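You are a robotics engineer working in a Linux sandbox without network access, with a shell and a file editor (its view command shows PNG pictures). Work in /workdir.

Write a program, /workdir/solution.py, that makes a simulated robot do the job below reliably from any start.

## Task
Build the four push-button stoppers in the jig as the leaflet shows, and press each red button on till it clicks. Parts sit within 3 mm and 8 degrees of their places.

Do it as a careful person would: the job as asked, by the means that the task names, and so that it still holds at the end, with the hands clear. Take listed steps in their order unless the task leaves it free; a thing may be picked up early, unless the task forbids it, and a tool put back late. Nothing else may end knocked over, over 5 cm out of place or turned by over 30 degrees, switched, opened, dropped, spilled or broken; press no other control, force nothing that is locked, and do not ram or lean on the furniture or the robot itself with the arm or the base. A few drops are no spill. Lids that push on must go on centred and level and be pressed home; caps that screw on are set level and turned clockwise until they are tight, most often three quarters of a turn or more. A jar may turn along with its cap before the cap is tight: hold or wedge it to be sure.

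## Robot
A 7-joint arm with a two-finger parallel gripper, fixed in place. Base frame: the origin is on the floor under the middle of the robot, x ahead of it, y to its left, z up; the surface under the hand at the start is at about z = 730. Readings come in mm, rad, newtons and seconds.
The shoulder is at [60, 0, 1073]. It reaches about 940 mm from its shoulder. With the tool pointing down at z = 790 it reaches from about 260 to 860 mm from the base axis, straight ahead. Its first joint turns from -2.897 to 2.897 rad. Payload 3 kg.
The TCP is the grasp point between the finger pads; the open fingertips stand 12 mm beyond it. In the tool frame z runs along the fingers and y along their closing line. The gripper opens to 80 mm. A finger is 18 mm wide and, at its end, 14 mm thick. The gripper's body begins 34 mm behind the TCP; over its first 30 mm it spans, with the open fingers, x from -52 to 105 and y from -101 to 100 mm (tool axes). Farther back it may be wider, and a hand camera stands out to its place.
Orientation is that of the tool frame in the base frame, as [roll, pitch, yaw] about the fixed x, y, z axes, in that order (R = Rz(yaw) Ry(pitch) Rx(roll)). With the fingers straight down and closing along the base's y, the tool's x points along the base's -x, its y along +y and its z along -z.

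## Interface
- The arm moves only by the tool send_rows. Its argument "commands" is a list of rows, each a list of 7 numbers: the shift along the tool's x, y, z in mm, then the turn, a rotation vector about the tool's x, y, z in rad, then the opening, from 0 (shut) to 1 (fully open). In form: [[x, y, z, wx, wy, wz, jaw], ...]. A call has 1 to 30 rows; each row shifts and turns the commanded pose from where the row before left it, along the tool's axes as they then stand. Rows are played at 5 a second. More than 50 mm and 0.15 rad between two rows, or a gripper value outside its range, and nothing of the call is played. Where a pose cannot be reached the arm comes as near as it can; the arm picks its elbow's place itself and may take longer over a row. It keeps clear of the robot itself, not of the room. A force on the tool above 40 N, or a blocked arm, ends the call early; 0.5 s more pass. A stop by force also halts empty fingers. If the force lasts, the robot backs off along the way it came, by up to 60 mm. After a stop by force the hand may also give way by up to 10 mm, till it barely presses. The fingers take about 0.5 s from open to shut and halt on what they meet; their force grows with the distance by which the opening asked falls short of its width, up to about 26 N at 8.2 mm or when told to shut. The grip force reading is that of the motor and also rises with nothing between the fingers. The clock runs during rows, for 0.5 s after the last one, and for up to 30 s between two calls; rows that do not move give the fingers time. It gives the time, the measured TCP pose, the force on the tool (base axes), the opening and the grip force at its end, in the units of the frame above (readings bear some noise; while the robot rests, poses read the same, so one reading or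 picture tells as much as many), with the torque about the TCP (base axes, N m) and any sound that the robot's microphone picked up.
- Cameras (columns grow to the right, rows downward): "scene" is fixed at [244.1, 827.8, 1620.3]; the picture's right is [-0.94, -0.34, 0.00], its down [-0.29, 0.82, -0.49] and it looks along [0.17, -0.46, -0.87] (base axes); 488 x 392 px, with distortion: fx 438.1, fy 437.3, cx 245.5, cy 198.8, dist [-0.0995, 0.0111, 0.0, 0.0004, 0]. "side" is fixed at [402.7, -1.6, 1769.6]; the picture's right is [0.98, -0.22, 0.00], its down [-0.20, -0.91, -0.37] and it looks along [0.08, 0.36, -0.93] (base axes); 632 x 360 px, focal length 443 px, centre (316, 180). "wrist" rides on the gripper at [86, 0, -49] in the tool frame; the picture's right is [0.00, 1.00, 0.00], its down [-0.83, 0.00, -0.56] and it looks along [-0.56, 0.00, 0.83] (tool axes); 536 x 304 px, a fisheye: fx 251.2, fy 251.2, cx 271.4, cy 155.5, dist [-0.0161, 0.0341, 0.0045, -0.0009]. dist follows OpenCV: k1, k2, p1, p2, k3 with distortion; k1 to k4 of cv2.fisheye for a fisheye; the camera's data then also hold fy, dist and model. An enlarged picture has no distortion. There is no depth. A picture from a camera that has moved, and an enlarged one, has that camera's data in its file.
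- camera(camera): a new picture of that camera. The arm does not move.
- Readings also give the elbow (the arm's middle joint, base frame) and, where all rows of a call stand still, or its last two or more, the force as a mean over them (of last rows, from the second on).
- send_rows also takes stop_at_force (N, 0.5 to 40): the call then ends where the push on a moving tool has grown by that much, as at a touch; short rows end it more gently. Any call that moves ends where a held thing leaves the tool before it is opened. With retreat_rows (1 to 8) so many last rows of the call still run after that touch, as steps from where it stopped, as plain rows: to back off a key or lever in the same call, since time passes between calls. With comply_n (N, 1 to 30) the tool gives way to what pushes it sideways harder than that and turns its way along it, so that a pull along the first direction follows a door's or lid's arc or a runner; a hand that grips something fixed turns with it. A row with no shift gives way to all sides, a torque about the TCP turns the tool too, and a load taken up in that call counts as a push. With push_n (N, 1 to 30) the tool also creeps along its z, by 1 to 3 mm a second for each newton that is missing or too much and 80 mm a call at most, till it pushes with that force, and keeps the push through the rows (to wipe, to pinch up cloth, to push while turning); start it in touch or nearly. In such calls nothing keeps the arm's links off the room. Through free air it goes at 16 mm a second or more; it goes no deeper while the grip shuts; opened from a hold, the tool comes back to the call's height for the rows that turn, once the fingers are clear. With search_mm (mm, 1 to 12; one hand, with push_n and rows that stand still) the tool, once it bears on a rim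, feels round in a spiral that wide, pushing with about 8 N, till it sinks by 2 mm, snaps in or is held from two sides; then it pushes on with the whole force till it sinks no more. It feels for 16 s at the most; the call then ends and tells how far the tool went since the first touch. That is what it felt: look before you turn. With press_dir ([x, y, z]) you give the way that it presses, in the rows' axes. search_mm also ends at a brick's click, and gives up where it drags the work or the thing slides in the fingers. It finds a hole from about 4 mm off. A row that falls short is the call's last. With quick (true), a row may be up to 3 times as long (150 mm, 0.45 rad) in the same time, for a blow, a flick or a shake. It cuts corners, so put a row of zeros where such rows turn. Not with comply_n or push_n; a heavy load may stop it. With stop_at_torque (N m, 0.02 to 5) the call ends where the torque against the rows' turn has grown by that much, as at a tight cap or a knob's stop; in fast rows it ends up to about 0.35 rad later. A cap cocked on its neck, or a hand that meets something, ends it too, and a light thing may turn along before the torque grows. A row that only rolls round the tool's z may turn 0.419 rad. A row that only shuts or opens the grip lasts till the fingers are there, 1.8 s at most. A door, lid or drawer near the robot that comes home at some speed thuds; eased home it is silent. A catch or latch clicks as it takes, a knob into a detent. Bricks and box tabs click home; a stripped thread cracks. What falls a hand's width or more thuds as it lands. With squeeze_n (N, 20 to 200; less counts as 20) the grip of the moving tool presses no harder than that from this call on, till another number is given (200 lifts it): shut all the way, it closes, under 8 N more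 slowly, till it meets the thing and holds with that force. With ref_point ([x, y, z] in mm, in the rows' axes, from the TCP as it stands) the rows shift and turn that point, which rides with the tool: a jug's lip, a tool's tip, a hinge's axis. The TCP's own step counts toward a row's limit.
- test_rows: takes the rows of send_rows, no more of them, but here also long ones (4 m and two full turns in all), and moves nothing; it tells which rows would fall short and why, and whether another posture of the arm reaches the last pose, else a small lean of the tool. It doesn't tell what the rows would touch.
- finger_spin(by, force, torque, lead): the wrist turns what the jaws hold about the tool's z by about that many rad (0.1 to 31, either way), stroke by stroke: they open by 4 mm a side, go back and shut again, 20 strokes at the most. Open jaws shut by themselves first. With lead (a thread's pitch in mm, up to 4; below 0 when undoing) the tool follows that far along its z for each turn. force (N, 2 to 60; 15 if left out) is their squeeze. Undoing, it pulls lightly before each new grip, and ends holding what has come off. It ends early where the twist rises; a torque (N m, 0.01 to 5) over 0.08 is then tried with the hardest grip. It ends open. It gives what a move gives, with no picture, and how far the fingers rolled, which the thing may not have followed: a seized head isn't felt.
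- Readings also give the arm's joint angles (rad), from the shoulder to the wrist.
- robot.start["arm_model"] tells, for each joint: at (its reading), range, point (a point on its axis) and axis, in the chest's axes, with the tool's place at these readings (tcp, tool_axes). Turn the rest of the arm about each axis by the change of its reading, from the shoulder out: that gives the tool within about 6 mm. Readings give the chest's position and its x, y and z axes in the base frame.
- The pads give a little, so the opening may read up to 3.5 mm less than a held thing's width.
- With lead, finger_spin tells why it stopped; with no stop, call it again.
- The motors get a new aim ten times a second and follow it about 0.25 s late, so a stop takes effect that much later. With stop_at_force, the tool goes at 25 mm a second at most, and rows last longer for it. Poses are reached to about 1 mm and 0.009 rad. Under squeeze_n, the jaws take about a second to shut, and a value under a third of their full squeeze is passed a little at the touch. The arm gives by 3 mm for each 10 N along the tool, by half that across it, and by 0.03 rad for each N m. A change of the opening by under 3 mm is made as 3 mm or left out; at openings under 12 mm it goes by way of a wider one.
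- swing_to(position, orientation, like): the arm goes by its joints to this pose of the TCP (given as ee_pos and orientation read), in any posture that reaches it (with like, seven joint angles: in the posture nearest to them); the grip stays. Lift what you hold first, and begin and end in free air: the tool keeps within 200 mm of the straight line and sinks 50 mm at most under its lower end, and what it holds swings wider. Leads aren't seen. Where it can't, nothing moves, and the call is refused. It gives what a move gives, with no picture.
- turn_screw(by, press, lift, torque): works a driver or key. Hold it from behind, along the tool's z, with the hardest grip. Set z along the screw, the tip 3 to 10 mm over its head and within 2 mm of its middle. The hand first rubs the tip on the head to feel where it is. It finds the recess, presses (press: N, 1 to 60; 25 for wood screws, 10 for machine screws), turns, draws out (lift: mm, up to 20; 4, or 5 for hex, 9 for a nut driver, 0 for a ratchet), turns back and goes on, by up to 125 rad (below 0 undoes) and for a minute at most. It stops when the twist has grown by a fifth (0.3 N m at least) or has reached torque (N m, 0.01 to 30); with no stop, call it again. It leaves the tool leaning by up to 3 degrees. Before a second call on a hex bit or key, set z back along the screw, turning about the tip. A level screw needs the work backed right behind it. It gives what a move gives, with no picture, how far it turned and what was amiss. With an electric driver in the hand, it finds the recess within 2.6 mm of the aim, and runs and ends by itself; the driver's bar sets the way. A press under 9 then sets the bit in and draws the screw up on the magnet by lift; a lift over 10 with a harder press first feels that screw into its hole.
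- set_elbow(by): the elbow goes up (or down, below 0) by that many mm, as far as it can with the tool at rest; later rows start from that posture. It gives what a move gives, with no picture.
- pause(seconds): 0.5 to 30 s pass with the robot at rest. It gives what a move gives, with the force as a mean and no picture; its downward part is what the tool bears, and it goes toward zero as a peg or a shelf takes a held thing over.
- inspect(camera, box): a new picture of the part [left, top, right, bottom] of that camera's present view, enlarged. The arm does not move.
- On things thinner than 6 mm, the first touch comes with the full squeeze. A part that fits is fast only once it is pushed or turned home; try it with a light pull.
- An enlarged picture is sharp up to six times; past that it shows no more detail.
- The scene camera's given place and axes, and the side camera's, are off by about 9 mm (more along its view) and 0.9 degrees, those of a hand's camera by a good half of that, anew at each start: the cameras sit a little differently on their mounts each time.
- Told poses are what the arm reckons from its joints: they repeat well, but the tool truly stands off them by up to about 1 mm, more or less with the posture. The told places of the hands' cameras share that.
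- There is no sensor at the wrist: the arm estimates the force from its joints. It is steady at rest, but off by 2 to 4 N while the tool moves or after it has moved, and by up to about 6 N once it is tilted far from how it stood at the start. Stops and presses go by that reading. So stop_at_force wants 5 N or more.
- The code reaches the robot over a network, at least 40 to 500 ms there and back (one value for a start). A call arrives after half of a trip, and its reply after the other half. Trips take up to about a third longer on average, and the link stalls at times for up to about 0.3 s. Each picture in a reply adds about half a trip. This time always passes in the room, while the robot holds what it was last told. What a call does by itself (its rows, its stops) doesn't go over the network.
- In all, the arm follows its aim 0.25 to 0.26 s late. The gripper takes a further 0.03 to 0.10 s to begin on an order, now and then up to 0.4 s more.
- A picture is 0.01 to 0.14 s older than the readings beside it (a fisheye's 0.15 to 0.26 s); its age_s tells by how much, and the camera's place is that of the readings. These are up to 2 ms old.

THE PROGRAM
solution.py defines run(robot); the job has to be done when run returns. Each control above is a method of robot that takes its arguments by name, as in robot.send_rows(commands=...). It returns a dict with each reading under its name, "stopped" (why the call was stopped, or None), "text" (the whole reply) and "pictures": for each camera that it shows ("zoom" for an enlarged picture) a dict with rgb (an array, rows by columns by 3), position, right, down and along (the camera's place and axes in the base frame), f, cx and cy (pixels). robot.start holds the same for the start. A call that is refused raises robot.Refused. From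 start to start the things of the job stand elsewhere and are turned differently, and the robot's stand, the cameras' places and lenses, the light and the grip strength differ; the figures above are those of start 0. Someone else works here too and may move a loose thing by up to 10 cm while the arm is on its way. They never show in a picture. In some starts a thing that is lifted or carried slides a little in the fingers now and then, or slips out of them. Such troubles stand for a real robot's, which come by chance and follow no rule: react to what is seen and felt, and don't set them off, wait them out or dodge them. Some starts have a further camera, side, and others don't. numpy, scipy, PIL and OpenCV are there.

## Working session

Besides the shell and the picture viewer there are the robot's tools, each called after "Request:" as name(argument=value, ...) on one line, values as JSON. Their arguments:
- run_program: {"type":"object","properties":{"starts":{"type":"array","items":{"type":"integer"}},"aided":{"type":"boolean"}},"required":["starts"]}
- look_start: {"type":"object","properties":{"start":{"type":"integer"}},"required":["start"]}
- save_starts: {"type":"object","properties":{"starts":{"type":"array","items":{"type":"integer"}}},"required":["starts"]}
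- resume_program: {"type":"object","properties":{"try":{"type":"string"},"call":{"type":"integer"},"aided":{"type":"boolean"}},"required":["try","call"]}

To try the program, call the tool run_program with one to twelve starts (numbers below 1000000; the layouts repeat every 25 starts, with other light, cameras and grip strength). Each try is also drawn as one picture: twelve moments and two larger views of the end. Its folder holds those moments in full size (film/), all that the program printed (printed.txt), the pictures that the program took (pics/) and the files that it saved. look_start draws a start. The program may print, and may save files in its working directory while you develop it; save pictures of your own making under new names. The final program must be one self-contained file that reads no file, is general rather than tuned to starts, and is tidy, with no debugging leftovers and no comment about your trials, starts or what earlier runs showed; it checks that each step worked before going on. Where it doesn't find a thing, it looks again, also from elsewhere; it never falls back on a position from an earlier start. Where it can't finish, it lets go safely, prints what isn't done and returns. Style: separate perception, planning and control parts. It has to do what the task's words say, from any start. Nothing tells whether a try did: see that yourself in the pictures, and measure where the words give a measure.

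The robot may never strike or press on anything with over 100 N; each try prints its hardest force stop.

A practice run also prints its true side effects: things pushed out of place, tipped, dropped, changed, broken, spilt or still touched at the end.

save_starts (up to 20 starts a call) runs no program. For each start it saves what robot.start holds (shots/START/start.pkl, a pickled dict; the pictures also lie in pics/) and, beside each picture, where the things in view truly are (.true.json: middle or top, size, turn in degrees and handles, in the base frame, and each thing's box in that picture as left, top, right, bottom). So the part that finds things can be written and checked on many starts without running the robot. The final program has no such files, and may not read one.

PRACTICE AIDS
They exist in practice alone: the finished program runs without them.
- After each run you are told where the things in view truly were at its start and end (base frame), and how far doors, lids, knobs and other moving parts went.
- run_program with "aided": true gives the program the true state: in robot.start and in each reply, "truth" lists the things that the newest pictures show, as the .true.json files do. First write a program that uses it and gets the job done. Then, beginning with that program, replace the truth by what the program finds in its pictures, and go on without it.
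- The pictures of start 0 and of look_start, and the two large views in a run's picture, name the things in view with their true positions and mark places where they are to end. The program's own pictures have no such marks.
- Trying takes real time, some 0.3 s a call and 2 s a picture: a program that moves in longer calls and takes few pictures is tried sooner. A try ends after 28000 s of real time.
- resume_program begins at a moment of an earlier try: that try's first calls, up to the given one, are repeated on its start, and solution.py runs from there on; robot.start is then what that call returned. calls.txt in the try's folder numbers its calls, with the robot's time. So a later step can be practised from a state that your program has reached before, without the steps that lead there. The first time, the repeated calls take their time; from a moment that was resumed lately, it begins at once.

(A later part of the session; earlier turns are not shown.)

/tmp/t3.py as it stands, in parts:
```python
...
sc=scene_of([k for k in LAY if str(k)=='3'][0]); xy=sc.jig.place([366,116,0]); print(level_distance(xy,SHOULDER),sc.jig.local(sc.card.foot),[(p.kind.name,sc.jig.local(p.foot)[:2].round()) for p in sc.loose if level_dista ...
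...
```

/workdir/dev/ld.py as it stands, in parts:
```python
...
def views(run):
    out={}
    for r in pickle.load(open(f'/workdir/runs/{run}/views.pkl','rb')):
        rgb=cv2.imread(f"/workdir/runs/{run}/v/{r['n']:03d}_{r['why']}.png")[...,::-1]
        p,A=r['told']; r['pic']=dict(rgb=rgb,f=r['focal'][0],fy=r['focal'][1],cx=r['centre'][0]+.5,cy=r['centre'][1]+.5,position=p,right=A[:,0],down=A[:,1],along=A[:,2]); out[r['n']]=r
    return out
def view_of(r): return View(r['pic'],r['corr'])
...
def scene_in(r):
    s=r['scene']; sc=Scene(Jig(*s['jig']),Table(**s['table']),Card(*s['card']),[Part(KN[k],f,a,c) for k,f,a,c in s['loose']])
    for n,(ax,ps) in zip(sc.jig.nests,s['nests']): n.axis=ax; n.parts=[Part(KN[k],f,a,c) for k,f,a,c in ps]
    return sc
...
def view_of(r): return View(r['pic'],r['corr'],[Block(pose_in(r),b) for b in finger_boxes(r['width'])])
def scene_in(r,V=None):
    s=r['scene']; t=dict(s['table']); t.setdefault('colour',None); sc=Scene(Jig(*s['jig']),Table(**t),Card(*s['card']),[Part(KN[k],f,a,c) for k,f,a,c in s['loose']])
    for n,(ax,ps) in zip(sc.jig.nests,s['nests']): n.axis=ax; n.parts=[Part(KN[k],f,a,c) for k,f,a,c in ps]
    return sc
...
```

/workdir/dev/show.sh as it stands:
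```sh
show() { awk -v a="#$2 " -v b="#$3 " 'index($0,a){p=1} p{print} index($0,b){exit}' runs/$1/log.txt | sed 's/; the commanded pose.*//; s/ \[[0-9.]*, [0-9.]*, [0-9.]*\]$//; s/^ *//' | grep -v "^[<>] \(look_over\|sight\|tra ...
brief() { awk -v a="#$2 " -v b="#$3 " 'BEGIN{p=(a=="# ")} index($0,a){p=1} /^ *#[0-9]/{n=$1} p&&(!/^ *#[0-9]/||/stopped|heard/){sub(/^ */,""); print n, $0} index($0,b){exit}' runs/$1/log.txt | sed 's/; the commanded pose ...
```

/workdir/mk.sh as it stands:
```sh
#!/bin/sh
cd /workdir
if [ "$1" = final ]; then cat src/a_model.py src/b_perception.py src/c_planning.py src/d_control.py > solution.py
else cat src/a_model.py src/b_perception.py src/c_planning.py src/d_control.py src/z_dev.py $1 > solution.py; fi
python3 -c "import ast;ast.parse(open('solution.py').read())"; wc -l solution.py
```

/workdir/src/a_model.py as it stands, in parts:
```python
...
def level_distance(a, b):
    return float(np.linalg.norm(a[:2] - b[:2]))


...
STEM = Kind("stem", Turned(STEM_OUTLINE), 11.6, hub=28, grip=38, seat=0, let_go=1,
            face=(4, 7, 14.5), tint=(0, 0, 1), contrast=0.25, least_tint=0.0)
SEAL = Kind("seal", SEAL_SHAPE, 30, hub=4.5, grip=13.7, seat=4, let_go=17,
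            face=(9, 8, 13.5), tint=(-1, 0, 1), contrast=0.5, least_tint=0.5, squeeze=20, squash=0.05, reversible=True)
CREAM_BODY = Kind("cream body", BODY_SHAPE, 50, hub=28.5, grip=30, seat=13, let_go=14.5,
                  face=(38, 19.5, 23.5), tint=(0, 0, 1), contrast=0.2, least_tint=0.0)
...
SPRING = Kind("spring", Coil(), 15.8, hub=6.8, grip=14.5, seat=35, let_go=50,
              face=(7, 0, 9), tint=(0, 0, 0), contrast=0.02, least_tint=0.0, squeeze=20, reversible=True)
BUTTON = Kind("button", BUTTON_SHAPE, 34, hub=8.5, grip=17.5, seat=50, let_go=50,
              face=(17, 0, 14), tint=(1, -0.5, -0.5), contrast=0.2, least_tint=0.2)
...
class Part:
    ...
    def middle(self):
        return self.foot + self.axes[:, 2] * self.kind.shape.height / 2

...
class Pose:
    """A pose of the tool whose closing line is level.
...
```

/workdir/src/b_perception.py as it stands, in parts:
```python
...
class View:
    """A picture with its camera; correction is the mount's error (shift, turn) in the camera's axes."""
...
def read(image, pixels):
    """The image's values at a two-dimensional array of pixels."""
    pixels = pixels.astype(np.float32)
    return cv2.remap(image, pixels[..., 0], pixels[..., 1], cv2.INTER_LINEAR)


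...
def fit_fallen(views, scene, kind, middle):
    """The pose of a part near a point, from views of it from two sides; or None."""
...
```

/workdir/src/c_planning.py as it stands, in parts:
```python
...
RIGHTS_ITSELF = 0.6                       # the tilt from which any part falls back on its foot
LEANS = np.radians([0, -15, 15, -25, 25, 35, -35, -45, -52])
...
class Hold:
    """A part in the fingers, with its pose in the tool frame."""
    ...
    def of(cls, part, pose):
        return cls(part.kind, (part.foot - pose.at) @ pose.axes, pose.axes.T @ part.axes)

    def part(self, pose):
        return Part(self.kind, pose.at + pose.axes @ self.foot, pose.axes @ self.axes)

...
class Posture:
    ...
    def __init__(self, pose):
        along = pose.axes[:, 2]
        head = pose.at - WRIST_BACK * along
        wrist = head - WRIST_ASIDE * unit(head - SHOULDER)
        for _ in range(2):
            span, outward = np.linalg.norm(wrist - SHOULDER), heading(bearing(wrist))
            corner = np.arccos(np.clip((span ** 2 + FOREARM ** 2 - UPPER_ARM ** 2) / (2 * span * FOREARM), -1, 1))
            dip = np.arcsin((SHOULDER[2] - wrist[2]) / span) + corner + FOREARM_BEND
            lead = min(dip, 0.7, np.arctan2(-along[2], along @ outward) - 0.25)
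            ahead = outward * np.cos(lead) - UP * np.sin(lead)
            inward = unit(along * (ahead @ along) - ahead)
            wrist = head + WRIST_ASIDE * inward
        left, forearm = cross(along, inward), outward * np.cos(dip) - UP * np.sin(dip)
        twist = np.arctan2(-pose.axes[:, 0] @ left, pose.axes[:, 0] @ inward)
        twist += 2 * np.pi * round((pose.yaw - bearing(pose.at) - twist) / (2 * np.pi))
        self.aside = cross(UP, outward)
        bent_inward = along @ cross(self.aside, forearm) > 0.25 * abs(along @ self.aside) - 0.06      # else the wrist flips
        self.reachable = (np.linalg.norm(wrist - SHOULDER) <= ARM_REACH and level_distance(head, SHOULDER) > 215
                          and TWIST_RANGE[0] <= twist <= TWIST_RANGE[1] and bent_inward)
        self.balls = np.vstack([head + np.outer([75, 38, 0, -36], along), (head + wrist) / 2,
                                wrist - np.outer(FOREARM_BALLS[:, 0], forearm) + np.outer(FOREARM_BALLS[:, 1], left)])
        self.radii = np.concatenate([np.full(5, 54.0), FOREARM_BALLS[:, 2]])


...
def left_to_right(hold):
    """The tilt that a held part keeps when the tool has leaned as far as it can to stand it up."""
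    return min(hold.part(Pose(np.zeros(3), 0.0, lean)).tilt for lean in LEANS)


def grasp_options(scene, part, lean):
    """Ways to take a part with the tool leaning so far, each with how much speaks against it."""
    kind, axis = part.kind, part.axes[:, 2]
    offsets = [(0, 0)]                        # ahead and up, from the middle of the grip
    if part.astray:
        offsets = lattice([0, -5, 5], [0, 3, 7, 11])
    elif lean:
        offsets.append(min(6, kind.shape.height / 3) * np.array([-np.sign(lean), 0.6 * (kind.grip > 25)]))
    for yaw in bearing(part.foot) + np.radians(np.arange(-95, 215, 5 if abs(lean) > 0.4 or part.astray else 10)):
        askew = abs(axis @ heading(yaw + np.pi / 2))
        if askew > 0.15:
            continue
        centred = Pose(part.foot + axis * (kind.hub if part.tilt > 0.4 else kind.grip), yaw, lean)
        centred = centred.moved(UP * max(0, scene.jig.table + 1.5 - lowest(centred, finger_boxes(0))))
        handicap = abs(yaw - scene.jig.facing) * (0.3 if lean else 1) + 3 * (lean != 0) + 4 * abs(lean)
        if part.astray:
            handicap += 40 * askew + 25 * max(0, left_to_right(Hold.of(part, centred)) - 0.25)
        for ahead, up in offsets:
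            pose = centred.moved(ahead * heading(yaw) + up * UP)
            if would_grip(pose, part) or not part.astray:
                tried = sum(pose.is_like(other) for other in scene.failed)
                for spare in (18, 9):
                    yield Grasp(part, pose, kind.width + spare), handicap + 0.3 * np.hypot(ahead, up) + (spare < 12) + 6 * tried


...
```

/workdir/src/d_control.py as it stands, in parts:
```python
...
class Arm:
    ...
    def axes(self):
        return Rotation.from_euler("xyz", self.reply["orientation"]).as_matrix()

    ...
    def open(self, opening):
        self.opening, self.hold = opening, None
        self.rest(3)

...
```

```bash
cd /workdir; python3 - <<'EOF'
p='src/c_planning.py'; s=open(p).read()
s=s.replace("> 0.25 * abs(along @ self.aside) - 0.06 ","> 0.4 * abs(along @ self.aside) - 0.15 ")
s=s.replace('''            handicap += 40 * askew + 25 * max(0, left_to_right(Hold.of(part, centred)) - 0.25)
''','''            left = left_to_right(Hold.of(part, centred))
            handicap += 40 * askew + 25 * max(0, left - 0.25) + 15 * (left > RIGHTS_ITSELF)
''')
s=s.replace("return min(hold.part(Pose(np.zeros(3), 0.0, lean)).tilt for lean in LEANS)","return min(hold.part(Pose(np.zeros(3), 0.0, lean)).tilt for lean in np.radians(np.arange(-48, 33, 8)))")
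open(p,'w').write(s)
EOF
python3 dev/t_plan.py 5 | tail -22 | cut -c1-250; python3 /tmp/t3.py | tail -8
cat > /tmp/t6.py <<'EOF'
exec(open('dev/ld.py').read())
def small(r,target):
    v=view_of(r); k=min(1,target/ (v.focal[0]/180)); p=dict(r['pic']); p['rgb']=cv2.resize(np.ascontiguousarray(p['rgb']),None,fx=k,fy=k,interpolation=cv2.INTER_AREA); k=p['rgb'].shape[1]/r['pic']['rgb'].shape[1]
    for a in('f','fy','cx','cy'): p[a]*=k
    return View(p,r['corr'],v.covers)
for run,a,b,kind,m in (('016_start3',386,389,BUTTON,[425.96,-66.11,747.34]),('016_start3',361,364,BUTTON,[431.59,-58.97,747.55]),('016_start3',190,193,CREAM_BODY,[616.44,11.24,752.22]),('016_start3',116,119,SEAL,[574.56,-4.68,744.93]),('016_start3',60,63,STEM,[445.79,-150.99,742.69]),('016_start3',297,300,SPRING,[577.39,-121.34,739.88])):
    V=views(run); sc=scene_in(V[a]); sc.loose=[p for p in sc.loose if level_distance(p.middle,np.array(m))>25]
    for T in (2,3,4.3):
        t=time.time(); f=fit_fallen([small(V[a],T),small(V[b],T)],sc,kind,np.array(m)); print(run,a,T,f and (f.middle.round(1).tolist(),f.axes[:,2].round(2).tolist(),round(f.score,2)),round(time.time()-t,1))
EOF
python3 /tmp/t6.py
```

```text
3 seal 90 [359.  94.] | y-20 l35 z24 o18 room9.0 0.2s put l-48 tilt8 drop9 route 4 0.1s 
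1 stem 102 [ -15. -123.] | y59 l0 z17 o18 room8.2 0.1s put l-10 tilt92 drop0 route 1 0.3s | y-91 l-52 z23 o18 room8.3 0.1s put l40 tilt10 drop0 route 4 0.1s 
1 spring 90 [ 322. -112.] | y5 l15 z18 o9 room3.6 0.4s put l-48 tilt28 drop6 route 1 0.2s 
1 button 90 [-44. 107.] | y-30 l-25 z28 o18 room6.5 0.7s put l32 tilt33 drop0 route 4 0.1s 
1 button 180 [-358.   37.] | y-50 l35 z24 o18 room9.0 0.9s put l-50 tilt95 drop0 route 1 0.2s | y-66 l25 z17 o18 room15.6 0.1s put l-48 tilt18 drop3 route 1 0.1s 
1 cream body 90 [ 326. -178.] | y123 l0 z25 o18 room18.4 0.3s put l2 tilt92 drop0 route 1 1.4s | y-68 l25 z28 o18 room8.2 0.1s put l-55 tilt10 drop0 route 4 0.2s 
1 cream body 180 [  47. -115.] | y55 l-45 z19 o18 room8.6 1.3s put l38 tilt97 drop0 route 1 0.7s | y92 l-45 z25 o18 room8.7 0.2s put l38 tilt8 drop0 route 1 0.1s 
1 seal 90 [ 295. -125.] | y40 l15 z26 o18 room8.2 0.4s put l-48 tilt28 drop0 route 1 0.1s 
10 stem 102 [ 96. 116.] | None 0.6s 
10 spring 90 [ 265. -152.] | y135 l25 z18 o18 room9.8 0.1s put l-48 tilt18 drop6 route 1 0.1s 
10 button 90 [ 312. -186.] | y110 l25 z18 o18 room8.2 0.1s put l-48 tilt18 drop10 route 1 0.1s 
10 button 180 [-372.  -80.] | y20 l-45 z18 o18 room9.2 1.2s put l35 tilt100 drop2 route 1 1.1s | y-66 l25 z18 o18 room12.6 0.2s put l-48 tilt18 drop5 route 1 0.1s 
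10 cream body 90 [362.  56.] | y98 l-45 z25 o18 room10.1 0.1s put l40 tilt5 drop1 route 4 0.3s 
10 cream body 180 [-175.   85.] | y-25 l25 z18 o18 room13.1 1.4s put l-55 tilt100 drop1 route 4 0.7s | y87 l15 z25 o18 room11.8 0.4s put l-55 tilt20 drop1 route 1 0.1s 
10 seal 90 [376. -96.] | y64 l-45 z21 o18 room6.8 0.3s put l32 tilt13 drop4 route 1 0.1s 
2 stem 102 [324.  47.] | y117 l15 z16 o18 room11.5 0.2s put l-55 tilt32 drop0 route 1 0.1s 
2 spring 90 [-253.  -69.] | y81 l25 z17 o18 room8.9 0.1s put l-48 tilt18 drop5 route 1 0.1s 
2 button 90 [-232.  -26.] | y-61 l25 z17 o18 room7.4 0.2s put l-48 tilt18 drop4 route 1 0.1s 
2 button 180 [-312.  124.] | y-30 l25 z17 o18 room8.2 1.3s put l-53 tilt102 drop2 route 1 0.2s | y91 l25 z17 o18 room8.0 0.1s put l-48 tilt18 drop4 route 1 0.1s 
2 cream body 90 [-375.   55.] | y97 l25 z25 o18 room10.7 0.2s put l-55 tilt10 drop0 route 1 0.1s 
2 cream body 180 [-237.   22.] | y105 l35 z24 o18 room7.2 2.0s put l-53 tilt92 drop0 route 4 1.4s | y102 l15 z25 o18 room8.7 0.5s put l-55 tilt20 drop0 route 1 0.1s 
2 seal 90 [-245.  -72.] | y-45 l-45 z17 o18 room10.0 0.1s put l32 tilt13 drop9 route 1 0.1s 
0 ['seal l-15 r10→-15 t0 d-0']
3 ['button l-15 r21→-15 t0 d0', 'spring l-45 r3→-45 t0 d0']
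1 ['seal l-45 r5→-45 t0 d0']
10 ['black body l35 r12→35 t0 d1']
2 []
4 ['button l-15 r18→-15 t0 d0', 'black body l-45 r14→-45 t0 d0']
6 ['black body l25 r6→25 t0 d-0', 'button l15 r6→15 t0 d-0', 'black body l-15 r30→-15 t0 d-0']
8 ['button l-15 r24→-15 t0 d-0']
016_start3 386 2 ([426.3, -67.4, 747.7], [-0.7, 0.72, 0.0], np.float64(0.89)) 5.3
016_start3 386 3 ([426.3, -67.4, 747.7], [-0.69, 0.72, 0.0], np.float64(0.94)) 6.1
016_start3 386 4.3 ([426.4, -67.5, 747.8], [-0.69, 0.73, -0.0], np.float64(0.94)) 5.8
016_start3 361 2 ([430.9, -59.9, 747.8], [-1.0, -0.01, 0.0], np.float64(0.9)) 5.7
016_start3 361 3 ([430.9, -59.9, 747.8], [-1.0, -0.01, 0.0], np.float64(0.92)) 7.1
016_start3 361 4.3 ([430.9, -59.8, 747.9], [-1.0, -0.01, 0.0], np.float64(0.91)) 6.2
016_start3 190 2 ([615.3, 11.1, 755.2], [-0.79, 0.58, 0.21], np.float64(0.8)) 10.6
016_start3 190 3 ([615.2, 11.2, 755.4], [-0.79, 0.58, 0.21], np.float64(0.79)) 12.3
016_start3 190 4.3 ([615.3, 11.2, 755.4], [-0.79, 0.58, 0.21], np.float64(0.8)) 10.7
016_start3 116 2 ([573.9, -5.0, 745.6], [0.97, 0.23, -0.0], np.float64(0.8)) 5.4
016_start3 116 3 ([574.0, -5.2, 745.5], [0.97, 0.23, -0.0], np.float64(0.85)) 5.9
016_start3 116 4.3 ([574.0, -5.2, 745.5], [-0.97, -0.23, 0.0], np.float64(0.89)) 6.8
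016_start3 60 2 ([445.9, -151.0, 741.7], [-0.98, 0.06, -0.21], np.float64(0.86)) 8.4
016_start3 60 3 ([445.8, -151.0, 741.5], [-0.98, 0.06, -0.21], np.float64(0.79)) 8.1
016_start3 60 4.3 ([445.8, -151.1, 741.5], [-0.98, 0.06, -0.21], np.float64(0.79)) 8.3
016_start3 297 2 None 11.3
016_start3 297 3 None 12.5
016_start3 297 4.3 None 13.3
```

```bash
cd /workdir; ./mk.sh dev/exp7.py
```

```text
1843 solution.py
```

Request:
run_program(starts=[0,2,3,5], aided=true)

```text
start 0: the program ran to its end; ended at 803 s after 360 calls; force stops 0; side effects: none; picture: runs/017_start0/film.png
truly, at the start (base frame, mm): valve stem middle [357.0, 590.0, 758.0], turned -42.0 degrees; valve seal middle [430.0, 669.0, 734.0], turned -120.0 degrees; cream stopper body middle [813.0, 130.0, 749.0], turned -165.0 degrees; button spring middle [258.0, 310.0, 737.0], turned -58.0 degrees; valve stem middle [296.0, 657.0, 758.0], turned 26.0 degrees; valve seal middle [459.0, 531.0, 734.0], turned -71.0 degrees; black stopper body middle [721.0, 66.0, 749.0], turned 72.0 degrees; button spring middle [664.0, 178.0, 737.0], turned -172.0 degrees; valve stem middle [444.0, 290.0, 758.0], turned 174.0 degrees; valve seal middle [198.0, 479.0, 734.0], turned 156.0 degrees; black stopper body middle [632.0, 339.0, 749.0], turned 25.0 degrees; button spring middle [351.0, 342.0, 737.0], turned -41.0 degrees; valve stem middle [282.0, 424.0, 758.0], turned 54.0 degrees; valve seal middle [138.0, 543.0, 734.0], turned -73.0 degrees; cream stopper body middle [546.0, 62.0, 749.0], turned 38.0 degrees; button spring middle [464.0, 105.0, 737.0], turned 72.0 degrees
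truly, at the end (base frame, mm): valve stem middle [357.0, 590.0, 758.0], turned -42.0 degrees; valve seal middle [430.0, 669.0, 734.0], turned -120.0 degrees; cream stopper body middle [813.0, 130.0, 749.0], turned -165.0 degrees; button spring middle [258.0, 310.0, 737.0], turned -58.0 degrees; valve stem middle [296.0, 657.0, 758.0], turned 26.0 degrees; valve seal middle [402.0, 444.0, 749.0], turned -53.0 degrees; black stopper body middle [721.0, 66.0, 749.0], turned 72.0 degrees; button spring middle [664.0, 178.0, 737.0], turned -172.0 degrees; valve stem middle [444.0, 290.0, 758.0], turned 174.0 degrees; valve seal middle [191.0, 478.0, 734.0], turned -92.0 degrees; black stopper body middle [632.0, 339.0, 749.0], turned 25.0 degrees; button spring middle [401.0, 444.0, 782.0], turned 123.0 degrees; valve stem middle [401.0, 444.0, 768.0], turned 93.0 degrees; valve seal middle [138.0, 543.0, 734.0], turned -73.0 degrees; cream stopper body middle [401.0, 444.0, 772.0], turned 82.0 degrees; button spring middle [464.0, 105.0, 737.0], turned 72.0 degrees
Not done: stem: None; seal: None; cream body: None; spring: None; button: None

start 2: the program ran to its end; ended at 932 s after 390 calls; force stops 0; side effects: none; picture: runs/017_start2/film.png
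truly, at the start (base frame, mm): valve stem middle [311.0, 598.0, 758.0], turned 56.0 degrees; valve seal middle [302.0, 293.0, 734.0], turned -135.0 degrees; cream stopper body middle [679.0, 275.0, 749.0], turned -128.0 degrees; button spring middle [377.0, 587.0, 737.0], turned -92.0 degrees; valve stem middle [184.0, 466.0, 758.0], turned -135.0 degrees; valve seal middle [232.0, 351.0, 734.0], turned -95.0 degrees; black stopper body middle [460.0, 131.0, 749.0], turned -30.0 degrees; button spring middle [489.0, 222.0, 737.0], turned -130.0 degrees; valve stem middle [128.0, 446.0, 758.0], turned -69.0 degrees; valve seal middle [509.0, 449.0, 734.0], turned 101.0 degrees; black stopper body middle [378.0, 347.0, 749.0], turned 133.0 degrees; button spring middle [615.0, 356.0, 737.0], turned -123.0 degrees; valve stem middle [169.0, 590.0, 758.0], turned 106.0 degrees; valve seal middle [301.0, 399.0, 734.0], turned -27.0 degrees; cream stopper body middle [594.0, -23.0, 749.0], turned 43.0 degrees; push button middle [713.0, 217.0, 739.0], turned 31.0 degrees
truly, at the end (base frame, mm): valve stem middle [402.0, 444.0, 768.0], turned 58.0 degrees; valve seal middle [318.0, 266.0, 734.0], turned 35.0 degrees; cream stopper body middle [402.0, 445.0, 772.0], turned -133.0 degrees; button spring middle [402.0, 445.0, 782.0], turned -94.0 degrees; valve stem middle [210.0, 468.0, 758.0], turned -153.0 degrees; valve seal middle [232.0, 351.0, 734.0], turned -95.0 degrees; black stopper body middle [460.0, 131.0, 749.0], turned -30.0 degrees; button spring middle [489.0, 209.0, 737.0], turned 127.0 degrees; valve stem middle [128.0, 446.0, 758.0], turned -69.0 degrees; valve seal middle [402.0, 444.0, 749.0], turned 97.0 degrees; black stopper body middle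 [378.0, 347.0, 749.0], turned 133.0 degrees; button spring middle [615.0, 356.0, 737.0], turned -123.0 degrees; valve stem middle [169.0, 590.0, 758.0], turned 106.0 degrees; valve seal middle [301.0, 399.0, 734.0], turned -27.0 degrees; cream stopper body middle [594.0, -23.0, 749.0], turned 43.0 degrees; button spring middle [636.0, 178.0, 737.0], turned 147.0 degrees
Not done: stem: None; seal: None; cream body: None; spring: None; button: None

start 3: the program ran to its end; ended at 894 s after 429 calls; force stops 0; side effects: none; picture: runs/017_start3/film.png
truly, at the start (base frame, mm): valve stem middle [445.0, -132.0, 758.0], turned -5.0 degrees; valve seal middle [524.0, -116.0, 734.0], turned 12.0 degrees; cream stopper body middle [712.0, -240.0, 749.0], turned 45.0 degrees; button spring middle [525.0, 44.0, 737.0], turned -37.0 degrees; valve stem middle [715.0, -125.0, 758.0], turned 72.0 degrees; valve seal middle [454.0, 45.0, 734.0], turned 45.0 degrees; black stopper body middle [419.0, -356.0, 749.0], turned 82.0 degrees; button spring middle [489.0, -402.0, 737.0], turned 100.0 degrees; valve stem middle [672.0, 71.0, 758.0], turned 32.0 degrees; valve seal middle [502.0, -243.0, 734.0], turned 161.0 degrees; black stopper body middle [506.0, -605.0, 749.0], turned -64.0 degrees; button spring middle [710.0, -304.0, 737.0], turned -55.0 degrees; valve stem middle [699.0, 174.0, 758.0], turned 53.0 degrees; valve seal middle [574.0, 119.0, 734.0], turned -83.0 degrees; cream stopper body middle [775.0, -530.0, 749.0], turned -72.0 degrees; button spring middle [500.0, -351.0, 737.0], turned 72.0 degrees
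truly, at the end (base frame, mm): valve stem middle [458.0, -137.0, 758.0], turned 37.0 degrees; valve seal middle [598.0, -120.0, 749.0], turned 20.0 degrees; cream stopper body middle [598.0, -120.0, 772.0], turned -125.0 degrees; button spring middle [686.0, -118.0, 738.0], turned 92.0 degrees; valve stem middle [598.0, -120.0, 768.0], turned 68.0 degrees; valve seal middle [454.0, 45.0, 734.0], turned 45.0 degrees; black stopper body middle [419.0, -356.0, 749.0], turned 82.0 degrees; button spring middle [489.0, -402.0, 737.0], turned 100.0 degrees; valve stem middle [672.0, 71.0, 758.0], turned 32.0 degrees; valve seal middle [434.0, -227.0, 734.0], turned -155.0 degrees; black stopper body middle [506.0, -605.0, 749.0], turned -64.0 degrees; button spring middle [710.0, -304.0, 737.0], turned -55.0 degrees; valve stem middle [699.0, 174.0, 758.0], turned 53.0 degrees; valve seal middle [574.0, 119.0, 734.0], turned -83.0 degrees; cream stopper body middle [775.0, -530.0, 749.0], turned -72.0 degrees; button spring middle [500.0, -351.0, 737.0], turned 72.0 degrees
Not done: stem: None; seal: None; cream body: None; spring: it would not go in

start 5: the program ran to its end; ended at 1451 s after 636 calls; force stops 0; side effects: none; picture: runs/017_start5/film.png
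truly, at the start (base frame, mm): valve stem middle [422.0, 291.0, 758.0], turned -7.0 degrees; valve seal middle [409.0, 211.0, 734.0], turned -23.0 degrees; cream stopper body middle [693.0, -23.0, 749.0], turned -58.0 degrees; button spring middle [547.0, 239.0, 737.0], turned 159.0 degrees; valve stem middle [194.0, 523.0, 758.0], turned -29.0 degrees; valve seal middle [283.0, 346.0, 734.0], turned -86.0 degrees; black stopper body middle [594.0, 63.0, 749.0], turned 87.0 degrees; button spring middle [410.0, 444.0, 737.0], turned -160.0 degrees; valve stem middle [324.0, 492.0, 758.0], turned -88.0 degrees; valve seal middle [614.0, 488.0, 734.0], turned 110.0 degrees; black stopper body middle [768.0, 183.0, 749.0], turned 161.0 degrees; button spring middle [522.0, 172.0, 737.0], turned 114.0 degrees; valve stem middle [365.0, 379.0, 758.0], turned 0.0 degrees; valve seal middle [330.0, 306.0, 734.0], turned -114.0 degrees; cream stopper body middle [842.0, 229.0, 749.0], turned 175.0 degrees; button spring middle [830.0, 39.0, 737.0], turned 158.0 degrees
truly, at the end (base frame, mm): valve stem middle [508.0, 409.0, 768.0], turned 20.0 degrees; valve seal middle [409.0, 211.0, 734.0], turned -23.0 degrees; cream stopper body middle [509.0, 409.0, 772.0], turned -35.0 degrees; button spring middle [484.0, 226.0, 737.0], turned 150.0 degrees; valve stem middle [194.0, 523.0, 758.0], turned -29.0 degrees; valve seal middle [283.0, 346.0, 734.0], turned -86.0 degrees; black stopper body middle [594.0, 63.0, 749.0], turned 87.0 degrees; button spring middle [508.0, 409.0, 782.0], turned -108.0 degrees; valve stem middle [324.0, 492.0, 758.0], turned -88.0 degrees; valve seal middle [508.0, 409.0, 749.0], turned 122.0 degrees; black stopper body middle [768.0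, 183.0, 749.0], turned 161.0 degrees; button spring middle [522.0, 172.0, 737.0], turned 114.0 degrees; valve stem middle [365.0, 379.0, 758.0], turned 0.0 degrees; valve seal middle [371.0, 287.0, 734.0], turned -60.0 degrees; cream stopper body middle [842.0, 229.0, 749.0], turned 175.0 degrees; push button middle [697.0, 339.0, 739.0], turned -18.0 degrees
Not done: stem: None; seal: None; cream body: None; spring: None; button: it would not go in
```

```bash
cd /workdir; cat >> dev/show.sh <<'EOF'
terse() { brief "$@" | grep -v "take True\|> put_down\| fit <\|seek False\|attempt False\|> press_on\|stopped in row 1[34]" | sed 's/suspects \(\[\[[^]]*\]\).*/suspects \1/; s/> take \[<G <\([a-z ]*\) \[[^]]*\] ax\([^s]*\)s\([0-9.]*\)> <P \[\([0-9-]*\)[.0-9]*, \([0-9-]*\)[.0-9]*, \([0-9]*\)[.0-9]*\]/take \1 \2 s\3 (\4,\5,\6)/; s/^\(#[0-9]*\) #[0-9]* /\1 /; s/\.\([0-9]\)[0-9]*, \([0-9-]*\.[0-9]\)[0-9]*, \([0-9]*\.[0-9]\)[0-9]*\]\]$/.\1, \2, \3]]/'; }
EOF
. dev/show.sh; terse 017_start0 42 999 140
```

```text
#42 take stem   s0.87 (281,424,768) y47 l-45> o30 r22.0>]
#50 INJ tip stem 100
#56 > miss [stem, [273.3, 422.5, 750.1]]
#58 suspects [[277.93, 420.57, 741.39]
#64 fallen <stem [267.5, 395.4, 747.1] ax[0.38, 0.9, -0.21] s0.82> TRUE[0.0, -0.6, -1.2]
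#64 take stem [0.38, 0.9, -0.21]  s0.82 (278,420,753) y67 l-52> o30 r8.3>]
#77 take stem   s0.00 (275,426,768) y48 l0> o30 r30.0>]
#87 held <stem [402.1, 444.4, 765.6] ax s0.73> moved [0.31, -0.38, -0.01] TRUE[-1.0, -1.3, 0.4]
#95 take seal   s0.83 (197,480,746) y44 l-45> o48 r10.0>]
#102 INJ tip seal 90
#108 > miss [seal, [188.4, 478.9, 745.1]]
#110 suspects [[138.04, 543.77, 734.37]
#116 fallen None 
#122 fallen <seal [195.9, 481.8, 745.4] ax[-0.99, -0.12, -0.01] s0.71> TRUE[0.6, -0.3, -0.4]
#122 take seal [-0.99, -0.12, -0.01]  s0.71 (191,481,746) y9 l25> o48 r18.9>]
#135 take seal   s0.86 (459,531,743) y28 l0> o48 r18.1>]
#146 held <seal [402.8, 445.3, 812.6] ax s0.85> moved [-1.03, -0.59, -0.85] TRUE[-0.8, -1.3, -0.1]
#156 take cream body   s0.78 (546,62,760) y72 l-45> o68 r10.3>]
#166 INJ tip cream body 90
#172 > miss [cream body, [542.4, 69.2, 754.4]]
#174 suspects [[554.94, 74.44, 755.96]
#180 fallen <cream body [543.0, 90.4, 750.8] ax[0.17, -0.96, 0.21] s0.84> TRUE[-0.3, -0.1, -0.8]
#180 take cream body [0.17, -0.96, 0.21]  s0.84 (547,63,759) y101 l-52> o68 r10.1>]
#187 INJ tip cream body 180
#187 ! put_down Trouble('there is no room to put the cream body down')
#187 INJ failed Trouble('there is no room to put the cream body down')
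#193 > miss [cream body, [542.4, 69.2, 755.5]]
#195 suspects [[536.44, 65.08, 757.83]
#201 fallen <cream body [533.4, 89.2, 750.8] ax[0.16, -0.97, 0.2] s0.83> TRUE[-0.4, 0.2, -0.7]
#201 take cream body [0.16, -0.97, 0.2]  s0.83 (537,61,756) y101 l15> o68 r25.5>]
#216 take cream body   s0.00 (542,72,760) y43 l0> o68 r26.8>]
#226 held <cream body [401.0, 444.3, 813.4] ax s0.70> moved [-0.2, -0.29, -0.35] TRUE[0.1, -0.2, -0.4]
#236 take spring   s0.96 (351,343,746) y130 l35> o34 r2.0>]
#238 set_elbow stopped [319.9, -106.1, 1239.0] -> [230.0, 54.9, 1346.1] [0.003, 0.365, 0.716, 2.499, 0.829, 0.517, -2.335] m can: row 1
#244 INJ tip spring 90
#250 > miss [spring, [330.0, 337.7, 746.9]]
#252 take spring   s0.76 (315,353,744) y49 l0> o34 r30.0>]
#262 held <spring [401.0, 443.5, 812.3] ax s0.58> moved [0.72, -0.48, -0.22] TRUE[0.1, -0.5, -0.1]
#272 take button   s0.88 (529,209,747) y9 l-45> o52 r3.2>]
#282 INJ tip button 90
#288 > miss [button, [514.0, 182.3, 749.2]]
#290 suspects [[508.8, 175.81, 745.94]
#296 fallen <button [512.1, 169.0, 747.5] ax[-0.38, 0.93, 0.0] s0.89> 
#296 take button [-0.38, 0.93, 0.0]  s0.89 (508,176,747) y110 l25> o52 r20.0>]
#298 set_elbow stopped [267.1, -163.8, 1264.8] -> [248.0, -13.8, 1339.1] [-0.323, 0.389, 0.597, 2.405, 0.459, 0.506, -2.098] rm can: ro
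#304 INJ tip button 180
#304 ! put_down Trouble('there is no room to put the button down')
#304 INJ failed Trouble('there is no room to put the button down')
#310 > miss [button, [514.0, 182.3, 747.3]]
#312 suspects [[518.21, 184.57, 743.15]
#318 fallen <button [520.0, 175.4, 747.5] ax[-0.38, 0.92, 0.0] s0.91> 
#318 take button [-0.38, 0.92, 0.0]  s0.91 (516,183,750) y111 l-45> o52 r9.7>]
#330 set_elbow stopped [269.1, -102.0, 1302.0] -> [253.0, 8.0, 1336.9] [-0.108, 0.386, 0.36, 2.332, 0.733, 0.668, -2.337]  the arm can:
#335 take button   s0.86 (512,466,747) y41 l0> o52 r14.3>]
#348 held <button [400.7, 444.8, 811.8] ax s0.87> moved [0.03, 0.2, -0.12] 
#354 t795.4 n10 {'push_n': 11} [401.6, 445.1, 805.8] F [2.1, 1.4, 10.2] w 32.8 25.6 heard: snap
#354 < press_on True
#359 > withdraw []
#360 real 2891 cpu 1334
```

```bash
cd /workdir; . dev/show.sh; terse 017_start3 240 340 140; echo; terse 017_start5 290 440 140; grep -c "out of reach" runs/017*/log.txt; grep -h set_elbow runs/017*/log.txt | cut -c1-250 | head -5
```

```text
#247 take spring   s0.89 (525,44,746) y0 l-45> o34 r10.0>]
#256 INJ tip spring 90
#258 set_elbow stopped [281.0, -120.9, 1281.3] -> [284.9, -38.2, 1306.9] [-0.267, 0.524, 0.283, 2.032, 0.042, 1.141, -2.836] rm can: ro
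#263 > miss [spring, [532.4, 35.5, 744.5]]
#265 take spring   s0.86 (532,37,744) y-0 l0> o34 r30.0>]
#276 held <spring [599.6, -122.6, 813.8] ax s0.50> moved [-1.98, -1.38, -1.14] TRUE[-3.4, 1.6, 1.4]
#276 < check_hold False
#277 < insert False
#288 < confirm False
#288 take spring   s0.00 (692,-124,744) y34 l0> o34 r12.1>]
#300 held <spring [600.4, -121.3, 812.1] ax[-0.27, 0.0, 0.96] s0.53> moved [-0.77, -0.65, 0.15] TRUE[-2.6, 1.3, 1.4]
#300 < check_hold False
#301 < insert False
#312 < confirm False
#312 take spring   s0.00 (692,-124,744) y34 l0> o34 r12.2>]
#323 > miss [spring, [687.4, -124.4, 737.1]]
#325 < take False
#325 take spring   s0.84 (687,-126,744) y-46 l0> o34 r9.8>]
#333 > miss [spring, [685.8, -125.5, 737.1]]
#335 < take False
#335 take spring   s0.87 (688,-134,744) y123 l0> o34 r8.7>]

#290 INJ tip button 90
#293 set_elbow stopped [314.1, -76.9, 1263.0] -> [266.1, 51.0, 1321.0] [0.101, 0.464, 0.368, 2.185, 0.445, 0.918, -2.478] rm can: row 1
#298 > miss [button, [452.9, 286.7, 748.5]]
#300 suspects [[452.51, 276.07, 747.86]
#306 fallen <button [458.6, 272.6, 747.1] ax[-0.86, 0.52, 0.0] s0.87> 
#306 take button [-0.86, 0.52, 0.0]  s0.87 (451,277,747) y149 l25> o52 r18.8>]
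#308 set_elbow stopped [310.0, -100.0, 1258.0] -> [254.9, 37.9, 1332.0] [-0.016, 0.421, 0.522, 2.306, 0.264, 0.714, -2.34] rm can: row 
#314 INJ tip button 180
#314 ! put_down Trouble('there is no room to put the button down')
#314 INJ failed Trouble('there is no room to put the button down')
#320 > miss [button, [452.9, 286.7, 747.4]]
#322 suspects [[454.38, 286.24, 746.39]
#328 fallen <button [458.9, 279.2, 747.0] ax[-0.58, 0.81, -0.0] s0.91> 
#328 take button [-0.58, 0.81, -0.0]  s0.91 (456,282,747) y125 l-25> o52 r10.8>]
#341 take button   s0.00 (456,284,748) y41 l0> o52 r13.3>]
#351 held <button [509.4, 406.7, 812.5] ax s0.92> moved [0.08, -0.67, -0.24] 
#356 t772.3 n7 {'stop_at_force': 6} [508.7, 408.1, 813.9] F [-1.6, -2.0, 1.7] w 33.0 29.1 stopped in row 6
#359 < press_on False
#361 held <button [507.2, 406.6, 808.8] ax[0.03, 0.03, 1.0] s0.93> moved [-0.06, -0.12, -0.55] 
#366 t801.2 n7 {'stop_at_force': 6} [507.9, 408.5, 813.6] F [0.1, -1.2, 0.8] w 33.0 29.0 stopped in row 5
#369 < press_on False
#371 held <button [507.0, 406.2, 808.1] ax[0.03, 0.03, 1.0] s0.94> moved [0.09, -0.49, -0.03] 
#373 t827.4 n7 {'stop_at_force': 6} [508.4, 409.4, 813.4] F [-1.2, -0.3, 2.0] w 33.0 28.7 stopped in row 7
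#376 < press_on False
#377 < insert False
#388 < confirm False
#388 take button   s0.00 (439,329,748) y36 l0> o52 r11.7>]
#401 held <button [508.5, 408.3, 812.8] ax s0.92> moved [0.29, -0.04, -0.02] 
#406 t889.7 n7 {'stop_at_force': 6} [508.1, 409.3, 813.1] F [-0.3, -0.7, 1.1] w 33.0 28.4 stopped in row 6
#409 < press_on False
#411 held <button [507.4, 407.7, 808.6] ax s0.93> moved [0.02, -0.08, -0.16] 
#413 t915.7 n7 {'stop_at_force': 6} [508.0, 409.3, 813.3] F [-0.2, -2.0, 1.0] w 33.0 29.4 stopped in row 6
#416 < press_on False
#418 held <button [507.1, 408.1, 807.9] ax s0.93> moved [0.12, -0.13, 0.06] 
#423 t944.8 n7 {'stop_at_force': 6} [507.8, 409.5, 812.9] F [-1.2, -1.2, 1.3] w 33.0 28.7 stopped in row 6
#426 < press_on False
#427 < insert False
#438 < confirm False
#438 take button   s0.00 (438,329,748) y36 l0> o52 r11.5>]
runs/017_start0/log.txt:0
runs/017_start2/log.txt:0
runs/017_start3/log.txt:0
runs/017_start5/log.txt:0
   #238 set_elbow stopped [319.9, -106.1, 1239.0] -> [230.0, 54.9, 1346.1] [0.003, 0.365, 0.716, 2.499, 0.829, 0.517, -2.335] m can: row 1 chest position: [-0.0, -0.0, 1073.0] chest axes: [[1.0, 0.0001, 0.0], [-0.0001, 1.0, 0.0], [0.0, 0.0, 1.0]]
   #298 set_elbow stopped [267.1, -163.8, 1264.8] -> [248.0, -13.8, 1339.1] [-0.323, 0.389, 0.597, 2.405, 0.459, 0.506, -2.098] rm can: row 1 chest position: [-0.0, 0.1, 1073.0] chest axes: [[1.0, 0.0001, 0.0], [-0.0001, 1.0, 0.0], [0.0, 0.0, 1.0]]
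      #330 set_elbow stopped [269.1, -102.0, 1302.0] -> [253.0, 8.0, 1336.9] [-0.108, 0.386, 0.36, 2.332, 0.733, 0.668, -2.337]  the arm can: row 1 chest position: [-0.0, -0.0, 1073.0] chest axes: [[1.0, 0.0, 0.0], [0.0, 1.0, 0.0], [0.0, 0.0, 1.0]]
      #78 set_elbow stopped [279.8, 143.0, 1267.0] -> [222.1, 177.2, 1295.2] [0.675, 0.59, 0.466, 1.976, 0.166, 1.204, -2.585]  the arm can: row 1 chest position: [-0.1, -0.0, 1072.9] chest axes: [[1.0, 0.0, 0.0], [0.0, 1.0, 0.0], [0.0, 0.0, 1.0]]
      #280 set_elbow stopped [307.0, -131.9, 1241.0] -> [266.9, 12.0, 1324.8] [-0.138, 0.456, 0.51, 2.218, 0.012, 0.897, -2.609]  row 1 chest position: [-0.1, 0.1, 1072.9] chest axes: [[1.0, 0.0001, 0.0], [-0.0001, 1.0, -0.0001], [0.0, 0.0001, 1.0]]
```

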